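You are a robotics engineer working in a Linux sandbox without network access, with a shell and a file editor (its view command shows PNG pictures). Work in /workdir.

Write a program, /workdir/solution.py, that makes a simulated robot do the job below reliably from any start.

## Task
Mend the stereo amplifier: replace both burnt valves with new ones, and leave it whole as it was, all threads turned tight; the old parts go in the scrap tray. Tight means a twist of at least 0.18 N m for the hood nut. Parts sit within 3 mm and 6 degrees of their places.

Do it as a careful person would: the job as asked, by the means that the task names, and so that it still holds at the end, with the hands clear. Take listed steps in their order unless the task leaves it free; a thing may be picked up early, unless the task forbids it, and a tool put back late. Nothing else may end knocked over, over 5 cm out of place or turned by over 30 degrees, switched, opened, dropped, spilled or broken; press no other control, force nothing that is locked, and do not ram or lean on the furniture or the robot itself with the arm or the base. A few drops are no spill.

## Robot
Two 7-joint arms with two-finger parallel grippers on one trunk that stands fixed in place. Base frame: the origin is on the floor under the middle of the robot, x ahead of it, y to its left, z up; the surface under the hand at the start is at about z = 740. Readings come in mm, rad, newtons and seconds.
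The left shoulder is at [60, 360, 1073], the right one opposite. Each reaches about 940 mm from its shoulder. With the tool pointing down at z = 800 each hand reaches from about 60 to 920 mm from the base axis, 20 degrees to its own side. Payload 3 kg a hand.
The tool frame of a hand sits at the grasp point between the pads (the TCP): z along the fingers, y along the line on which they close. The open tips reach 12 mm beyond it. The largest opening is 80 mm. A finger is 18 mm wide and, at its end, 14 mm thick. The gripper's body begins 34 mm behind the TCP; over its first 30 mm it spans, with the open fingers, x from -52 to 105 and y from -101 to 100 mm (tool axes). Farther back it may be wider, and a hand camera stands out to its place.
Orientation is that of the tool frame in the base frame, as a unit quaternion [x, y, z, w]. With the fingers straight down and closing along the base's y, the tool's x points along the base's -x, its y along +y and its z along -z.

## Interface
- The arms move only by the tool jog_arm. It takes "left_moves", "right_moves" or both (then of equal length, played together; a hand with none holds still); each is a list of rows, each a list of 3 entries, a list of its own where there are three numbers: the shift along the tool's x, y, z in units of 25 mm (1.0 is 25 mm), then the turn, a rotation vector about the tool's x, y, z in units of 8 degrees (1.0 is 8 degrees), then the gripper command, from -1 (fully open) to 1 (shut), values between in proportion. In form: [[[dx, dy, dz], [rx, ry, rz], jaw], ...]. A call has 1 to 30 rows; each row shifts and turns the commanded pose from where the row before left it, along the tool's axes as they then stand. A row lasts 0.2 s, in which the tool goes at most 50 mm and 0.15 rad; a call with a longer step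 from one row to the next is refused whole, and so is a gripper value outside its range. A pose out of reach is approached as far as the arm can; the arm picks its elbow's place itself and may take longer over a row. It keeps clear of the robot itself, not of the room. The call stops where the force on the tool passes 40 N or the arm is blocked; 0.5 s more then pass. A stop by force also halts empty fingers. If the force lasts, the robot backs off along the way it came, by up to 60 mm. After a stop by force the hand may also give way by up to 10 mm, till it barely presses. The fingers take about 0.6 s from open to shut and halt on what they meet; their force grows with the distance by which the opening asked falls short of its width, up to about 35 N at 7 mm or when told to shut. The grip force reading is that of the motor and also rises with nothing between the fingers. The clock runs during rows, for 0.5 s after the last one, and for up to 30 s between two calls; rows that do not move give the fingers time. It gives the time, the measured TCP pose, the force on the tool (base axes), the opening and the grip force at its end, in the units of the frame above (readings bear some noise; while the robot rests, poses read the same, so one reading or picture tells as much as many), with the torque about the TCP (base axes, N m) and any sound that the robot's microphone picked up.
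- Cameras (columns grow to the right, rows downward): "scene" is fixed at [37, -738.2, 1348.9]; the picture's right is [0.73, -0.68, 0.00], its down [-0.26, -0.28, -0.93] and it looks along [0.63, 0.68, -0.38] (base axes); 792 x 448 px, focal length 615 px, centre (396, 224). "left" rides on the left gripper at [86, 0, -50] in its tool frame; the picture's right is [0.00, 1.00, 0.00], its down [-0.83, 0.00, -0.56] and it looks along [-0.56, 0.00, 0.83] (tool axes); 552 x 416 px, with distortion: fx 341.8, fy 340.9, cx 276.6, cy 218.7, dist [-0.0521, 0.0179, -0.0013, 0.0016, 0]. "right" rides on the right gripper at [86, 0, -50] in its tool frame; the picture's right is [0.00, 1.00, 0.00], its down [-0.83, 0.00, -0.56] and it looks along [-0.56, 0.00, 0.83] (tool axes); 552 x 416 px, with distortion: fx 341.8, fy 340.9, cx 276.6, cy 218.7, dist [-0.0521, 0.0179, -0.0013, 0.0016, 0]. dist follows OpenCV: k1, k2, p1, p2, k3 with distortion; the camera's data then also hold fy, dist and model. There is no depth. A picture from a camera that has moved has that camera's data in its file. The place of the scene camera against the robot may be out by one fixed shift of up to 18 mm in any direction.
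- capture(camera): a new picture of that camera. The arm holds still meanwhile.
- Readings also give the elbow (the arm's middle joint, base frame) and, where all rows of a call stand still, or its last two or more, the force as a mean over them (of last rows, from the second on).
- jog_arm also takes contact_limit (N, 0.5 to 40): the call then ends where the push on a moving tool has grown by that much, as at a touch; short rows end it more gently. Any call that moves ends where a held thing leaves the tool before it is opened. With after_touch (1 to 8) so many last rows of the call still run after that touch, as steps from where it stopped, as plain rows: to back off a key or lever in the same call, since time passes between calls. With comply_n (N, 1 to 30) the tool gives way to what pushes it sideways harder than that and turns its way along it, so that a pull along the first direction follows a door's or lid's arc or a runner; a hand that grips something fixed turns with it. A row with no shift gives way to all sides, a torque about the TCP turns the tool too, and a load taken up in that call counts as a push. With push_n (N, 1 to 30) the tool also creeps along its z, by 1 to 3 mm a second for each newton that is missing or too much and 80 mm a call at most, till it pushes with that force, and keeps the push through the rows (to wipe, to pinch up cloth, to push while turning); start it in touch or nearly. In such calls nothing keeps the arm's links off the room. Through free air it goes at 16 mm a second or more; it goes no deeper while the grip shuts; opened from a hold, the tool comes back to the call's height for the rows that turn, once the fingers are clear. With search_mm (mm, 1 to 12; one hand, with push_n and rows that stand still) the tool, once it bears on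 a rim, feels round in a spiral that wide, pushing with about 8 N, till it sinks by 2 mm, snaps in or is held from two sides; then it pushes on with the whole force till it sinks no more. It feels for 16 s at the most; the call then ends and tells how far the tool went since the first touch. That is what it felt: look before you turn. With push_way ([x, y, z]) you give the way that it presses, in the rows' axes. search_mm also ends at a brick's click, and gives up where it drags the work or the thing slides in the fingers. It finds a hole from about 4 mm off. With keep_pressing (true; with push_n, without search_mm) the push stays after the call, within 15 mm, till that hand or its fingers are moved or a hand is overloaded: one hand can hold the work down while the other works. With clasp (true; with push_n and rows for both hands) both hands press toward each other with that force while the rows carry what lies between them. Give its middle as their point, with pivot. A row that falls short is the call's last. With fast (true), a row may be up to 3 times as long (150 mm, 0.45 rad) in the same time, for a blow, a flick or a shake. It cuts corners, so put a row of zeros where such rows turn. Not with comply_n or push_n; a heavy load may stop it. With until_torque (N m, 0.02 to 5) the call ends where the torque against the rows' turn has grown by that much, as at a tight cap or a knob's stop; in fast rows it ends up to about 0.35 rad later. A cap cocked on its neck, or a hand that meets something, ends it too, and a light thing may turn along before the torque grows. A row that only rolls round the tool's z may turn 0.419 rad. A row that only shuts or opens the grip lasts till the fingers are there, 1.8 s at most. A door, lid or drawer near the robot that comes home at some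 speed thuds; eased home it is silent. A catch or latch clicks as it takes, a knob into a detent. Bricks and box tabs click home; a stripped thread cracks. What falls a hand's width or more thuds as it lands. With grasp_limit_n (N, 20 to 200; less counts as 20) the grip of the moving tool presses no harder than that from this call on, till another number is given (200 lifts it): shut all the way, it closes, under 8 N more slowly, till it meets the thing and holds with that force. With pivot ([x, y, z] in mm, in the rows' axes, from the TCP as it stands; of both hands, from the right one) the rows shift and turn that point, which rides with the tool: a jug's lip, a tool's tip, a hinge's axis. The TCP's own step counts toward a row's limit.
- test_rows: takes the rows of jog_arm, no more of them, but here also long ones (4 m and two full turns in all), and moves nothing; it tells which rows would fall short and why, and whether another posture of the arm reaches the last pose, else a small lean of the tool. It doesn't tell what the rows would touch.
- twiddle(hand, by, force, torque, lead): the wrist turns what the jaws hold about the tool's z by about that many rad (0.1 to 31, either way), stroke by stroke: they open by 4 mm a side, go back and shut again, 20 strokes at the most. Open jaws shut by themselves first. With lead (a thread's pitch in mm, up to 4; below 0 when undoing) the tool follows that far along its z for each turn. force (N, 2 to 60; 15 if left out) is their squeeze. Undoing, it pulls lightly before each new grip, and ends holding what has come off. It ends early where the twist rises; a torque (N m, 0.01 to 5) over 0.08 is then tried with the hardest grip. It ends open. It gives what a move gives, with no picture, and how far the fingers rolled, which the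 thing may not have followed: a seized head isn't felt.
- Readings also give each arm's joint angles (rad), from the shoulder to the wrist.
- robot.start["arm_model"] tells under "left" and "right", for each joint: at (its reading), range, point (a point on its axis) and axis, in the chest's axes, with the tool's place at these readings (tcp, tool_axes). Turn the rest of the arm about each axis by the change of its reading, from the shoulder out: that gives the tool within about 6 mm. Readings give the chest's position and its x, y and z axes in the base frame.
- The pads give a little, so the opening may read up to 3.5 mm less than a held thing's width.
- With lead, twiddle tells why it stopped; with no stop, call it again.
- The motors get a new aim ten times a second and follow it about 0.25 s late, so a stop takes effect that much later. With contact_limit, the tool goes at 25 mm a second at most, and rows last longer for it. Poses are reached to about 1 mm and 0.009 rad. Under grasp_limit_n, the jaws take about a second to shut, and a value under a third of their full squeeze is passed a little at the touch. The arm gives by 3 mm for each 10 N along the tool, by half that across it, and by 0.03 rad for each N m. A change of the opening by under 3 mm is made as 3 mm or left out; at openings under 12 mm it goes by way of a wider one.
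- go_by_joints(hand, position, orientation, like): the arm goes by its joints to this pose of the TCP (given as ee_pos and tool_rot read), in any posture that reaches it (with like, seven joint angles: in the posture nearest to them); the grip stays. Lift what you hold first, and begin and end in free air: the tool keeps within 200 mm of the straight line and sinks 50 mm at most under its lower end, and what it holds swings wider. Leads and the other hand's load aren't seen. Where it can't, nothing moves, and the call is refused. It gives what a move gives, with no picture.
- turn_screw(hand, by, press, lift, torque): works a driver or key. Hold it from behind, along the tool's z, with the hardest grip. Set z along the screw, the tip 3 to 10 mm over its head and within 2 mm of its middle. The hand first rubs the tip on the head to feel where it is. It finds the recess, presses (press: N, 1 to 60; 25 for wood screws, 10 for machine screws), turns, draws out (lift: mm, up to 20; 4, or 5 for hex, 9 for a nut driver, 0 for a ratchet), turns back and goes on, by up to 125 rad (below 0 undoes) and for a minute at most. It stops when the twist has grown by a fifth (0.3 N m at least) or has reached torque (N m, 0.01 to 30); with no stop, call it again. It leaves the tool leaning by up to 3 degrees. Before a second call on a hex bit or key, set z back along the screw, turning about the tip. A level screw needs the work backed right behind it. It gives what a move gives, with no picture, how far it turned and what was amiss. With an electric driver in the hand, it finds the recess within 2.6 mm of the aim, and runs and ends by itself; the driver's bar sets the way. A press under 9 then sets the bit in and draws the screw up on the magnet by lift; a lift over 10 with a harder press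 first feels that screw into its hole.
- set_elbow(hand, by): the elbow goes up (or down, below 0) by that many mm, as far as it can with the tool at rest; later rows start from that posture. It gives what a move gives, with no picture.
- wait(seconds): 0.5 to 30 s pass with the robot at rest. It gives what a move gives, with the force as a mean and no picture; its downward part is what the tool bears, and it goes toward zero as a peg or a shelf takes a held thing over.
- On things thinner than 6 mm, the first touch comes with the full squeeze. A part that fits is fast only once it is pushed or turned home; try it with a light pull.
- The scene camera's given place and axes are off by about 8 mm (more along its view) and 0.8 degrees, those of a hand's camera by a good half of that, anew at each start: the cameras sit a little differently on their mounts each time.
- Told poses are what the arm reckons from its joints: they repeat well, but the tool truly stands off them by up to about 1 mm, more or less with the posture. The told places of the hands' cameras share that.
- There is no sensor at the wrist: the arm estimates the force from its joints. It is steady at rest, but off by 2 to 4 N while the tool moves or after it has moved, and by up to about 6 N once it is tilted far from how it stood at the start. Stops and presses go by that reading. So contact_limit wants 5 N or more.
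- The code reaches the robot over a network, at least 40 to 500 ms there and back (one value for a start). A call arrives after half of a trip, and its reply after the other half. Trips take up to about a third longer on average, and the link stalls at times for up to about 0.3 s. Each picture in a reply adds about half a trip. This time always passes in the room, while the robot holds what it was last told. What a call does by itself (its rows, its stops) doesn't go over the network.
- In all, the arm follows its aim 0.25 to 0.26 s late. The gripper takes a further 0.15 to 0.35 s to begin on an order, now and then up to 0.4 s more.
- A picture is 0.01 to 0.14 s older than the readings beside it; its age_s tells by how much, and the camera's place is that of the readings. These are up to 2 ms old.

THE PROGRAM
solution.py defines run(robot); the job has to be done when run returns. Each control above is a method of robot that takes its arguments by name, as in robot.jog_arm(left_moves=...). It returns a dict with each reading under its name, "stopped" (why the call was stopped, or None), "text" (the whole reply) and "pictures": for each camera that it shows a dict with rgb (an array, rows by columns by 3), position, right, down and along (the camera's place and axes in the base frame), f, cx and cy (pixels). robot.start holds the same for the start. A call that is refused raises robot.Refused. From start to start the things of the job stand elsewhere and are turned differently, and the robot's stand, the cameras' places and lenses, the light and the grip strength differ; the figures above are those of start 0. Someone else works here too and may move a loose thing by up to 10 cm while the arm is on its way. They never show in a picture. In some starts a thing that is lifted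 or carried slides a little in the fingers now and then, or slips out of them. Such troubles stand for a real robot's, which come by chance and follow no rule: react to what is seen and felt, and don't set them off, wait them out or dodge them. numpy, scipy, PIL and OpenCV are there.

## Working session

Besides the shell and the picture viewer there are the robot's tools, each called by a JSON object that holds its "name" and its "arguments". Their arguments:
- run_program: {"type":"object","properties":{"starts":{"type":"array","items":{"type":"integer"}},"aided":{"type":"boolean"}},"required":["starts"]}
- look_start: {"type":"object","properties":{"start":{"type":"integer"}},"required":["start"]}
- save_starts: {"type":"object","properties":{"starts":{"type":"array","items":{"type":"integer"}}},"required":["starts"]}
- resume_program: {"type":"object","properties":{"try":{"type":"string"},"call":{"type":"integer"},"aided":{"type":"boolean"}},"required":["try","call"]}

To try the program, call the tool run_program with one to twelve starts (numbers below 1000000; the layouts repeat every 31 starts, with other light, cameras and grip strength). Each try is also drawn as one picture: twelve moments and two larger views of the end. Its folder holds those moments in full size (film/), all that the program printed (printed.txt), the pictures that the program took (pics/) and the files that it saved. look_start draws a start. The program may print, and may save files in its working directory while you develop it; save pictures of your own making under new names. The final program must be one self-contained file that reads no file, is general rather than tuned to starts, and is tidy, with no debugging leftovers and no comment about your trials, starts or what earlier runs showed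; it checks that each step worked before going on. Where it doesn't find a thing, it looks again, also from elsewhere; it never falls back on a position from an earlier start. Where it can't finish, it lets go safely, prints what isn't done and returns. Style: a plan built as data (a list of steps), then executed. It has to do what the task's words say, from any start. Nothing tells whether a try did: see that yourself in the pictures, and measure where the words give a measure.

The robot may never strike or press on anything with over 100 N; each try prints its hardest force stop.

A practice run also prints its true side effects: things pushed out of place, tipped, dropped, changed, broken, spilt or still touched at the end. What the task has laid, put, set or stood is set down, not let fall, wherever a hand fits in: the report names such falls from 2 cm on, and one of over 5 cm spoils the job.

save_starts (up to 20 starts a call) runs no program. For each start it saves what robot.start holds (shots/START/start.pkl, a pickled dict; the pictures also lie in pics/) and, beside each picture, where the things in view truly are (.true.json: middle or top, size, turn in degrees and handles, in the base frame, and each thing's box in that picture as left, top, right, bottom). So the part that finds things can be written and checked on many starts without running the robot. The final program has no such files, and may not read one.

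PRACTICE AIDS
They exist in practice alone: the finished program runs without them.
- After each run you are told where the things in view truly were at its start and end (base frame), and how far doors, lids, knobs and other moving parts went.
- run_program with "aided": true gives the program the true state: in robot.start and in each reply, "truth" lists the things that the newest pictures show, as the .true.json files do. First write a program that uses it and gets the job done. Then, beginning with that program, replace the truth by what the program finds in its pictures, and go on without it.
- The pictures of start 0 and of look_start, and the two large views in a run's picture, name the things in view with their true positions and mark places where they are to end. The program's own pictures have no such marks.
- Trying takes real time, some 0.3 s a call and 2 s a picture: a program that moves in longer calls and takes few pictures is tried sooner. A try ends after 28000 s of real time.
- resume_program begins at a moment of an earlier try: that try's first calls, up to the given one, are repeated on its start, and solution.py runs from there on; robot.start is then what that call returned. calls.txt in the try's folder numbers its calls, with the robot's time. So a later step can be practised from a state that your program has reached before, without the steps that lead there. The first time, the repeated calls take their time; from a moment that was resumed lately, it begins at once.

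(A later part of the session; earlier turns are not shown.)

View /workdir/v/ends049.png

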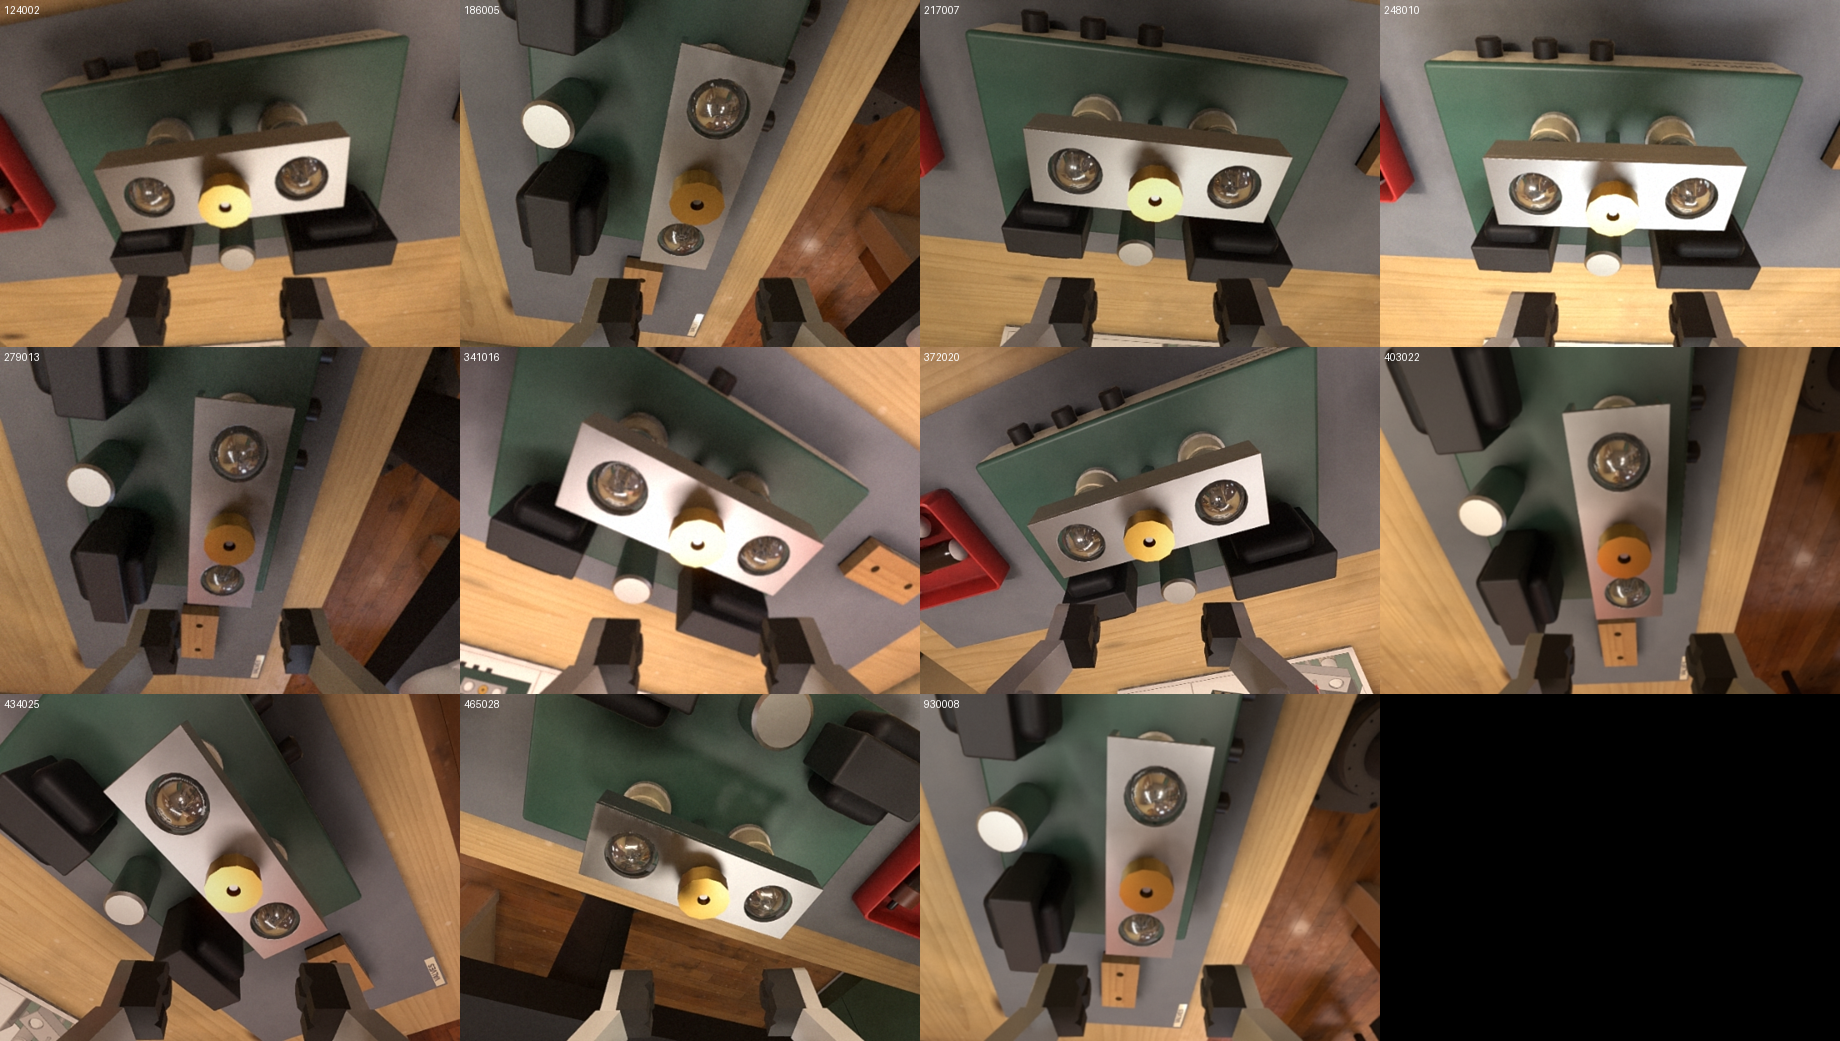

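View /workdir/v/hood049.png

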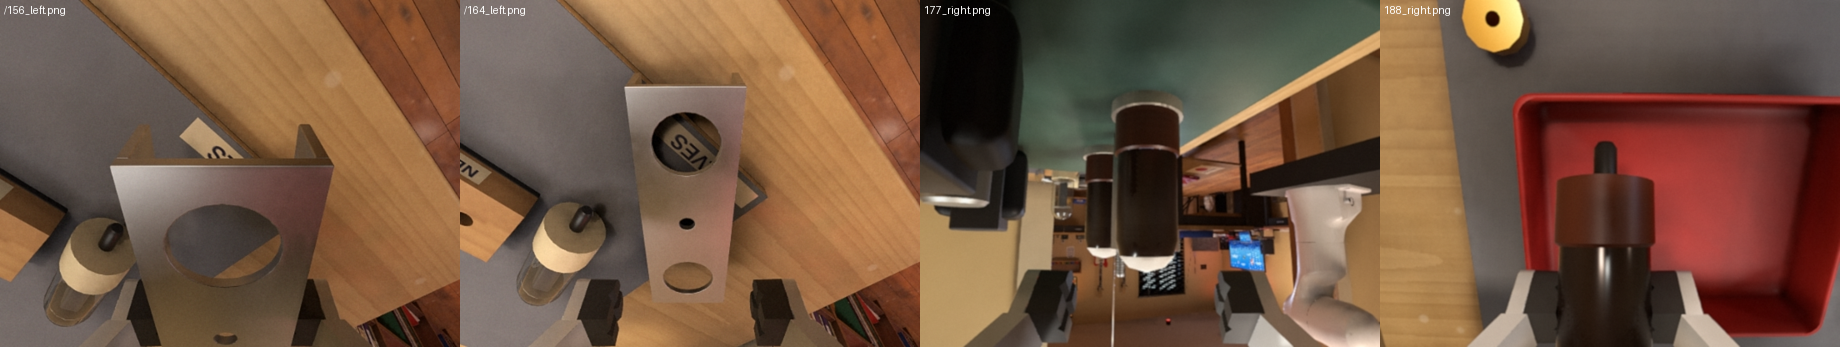

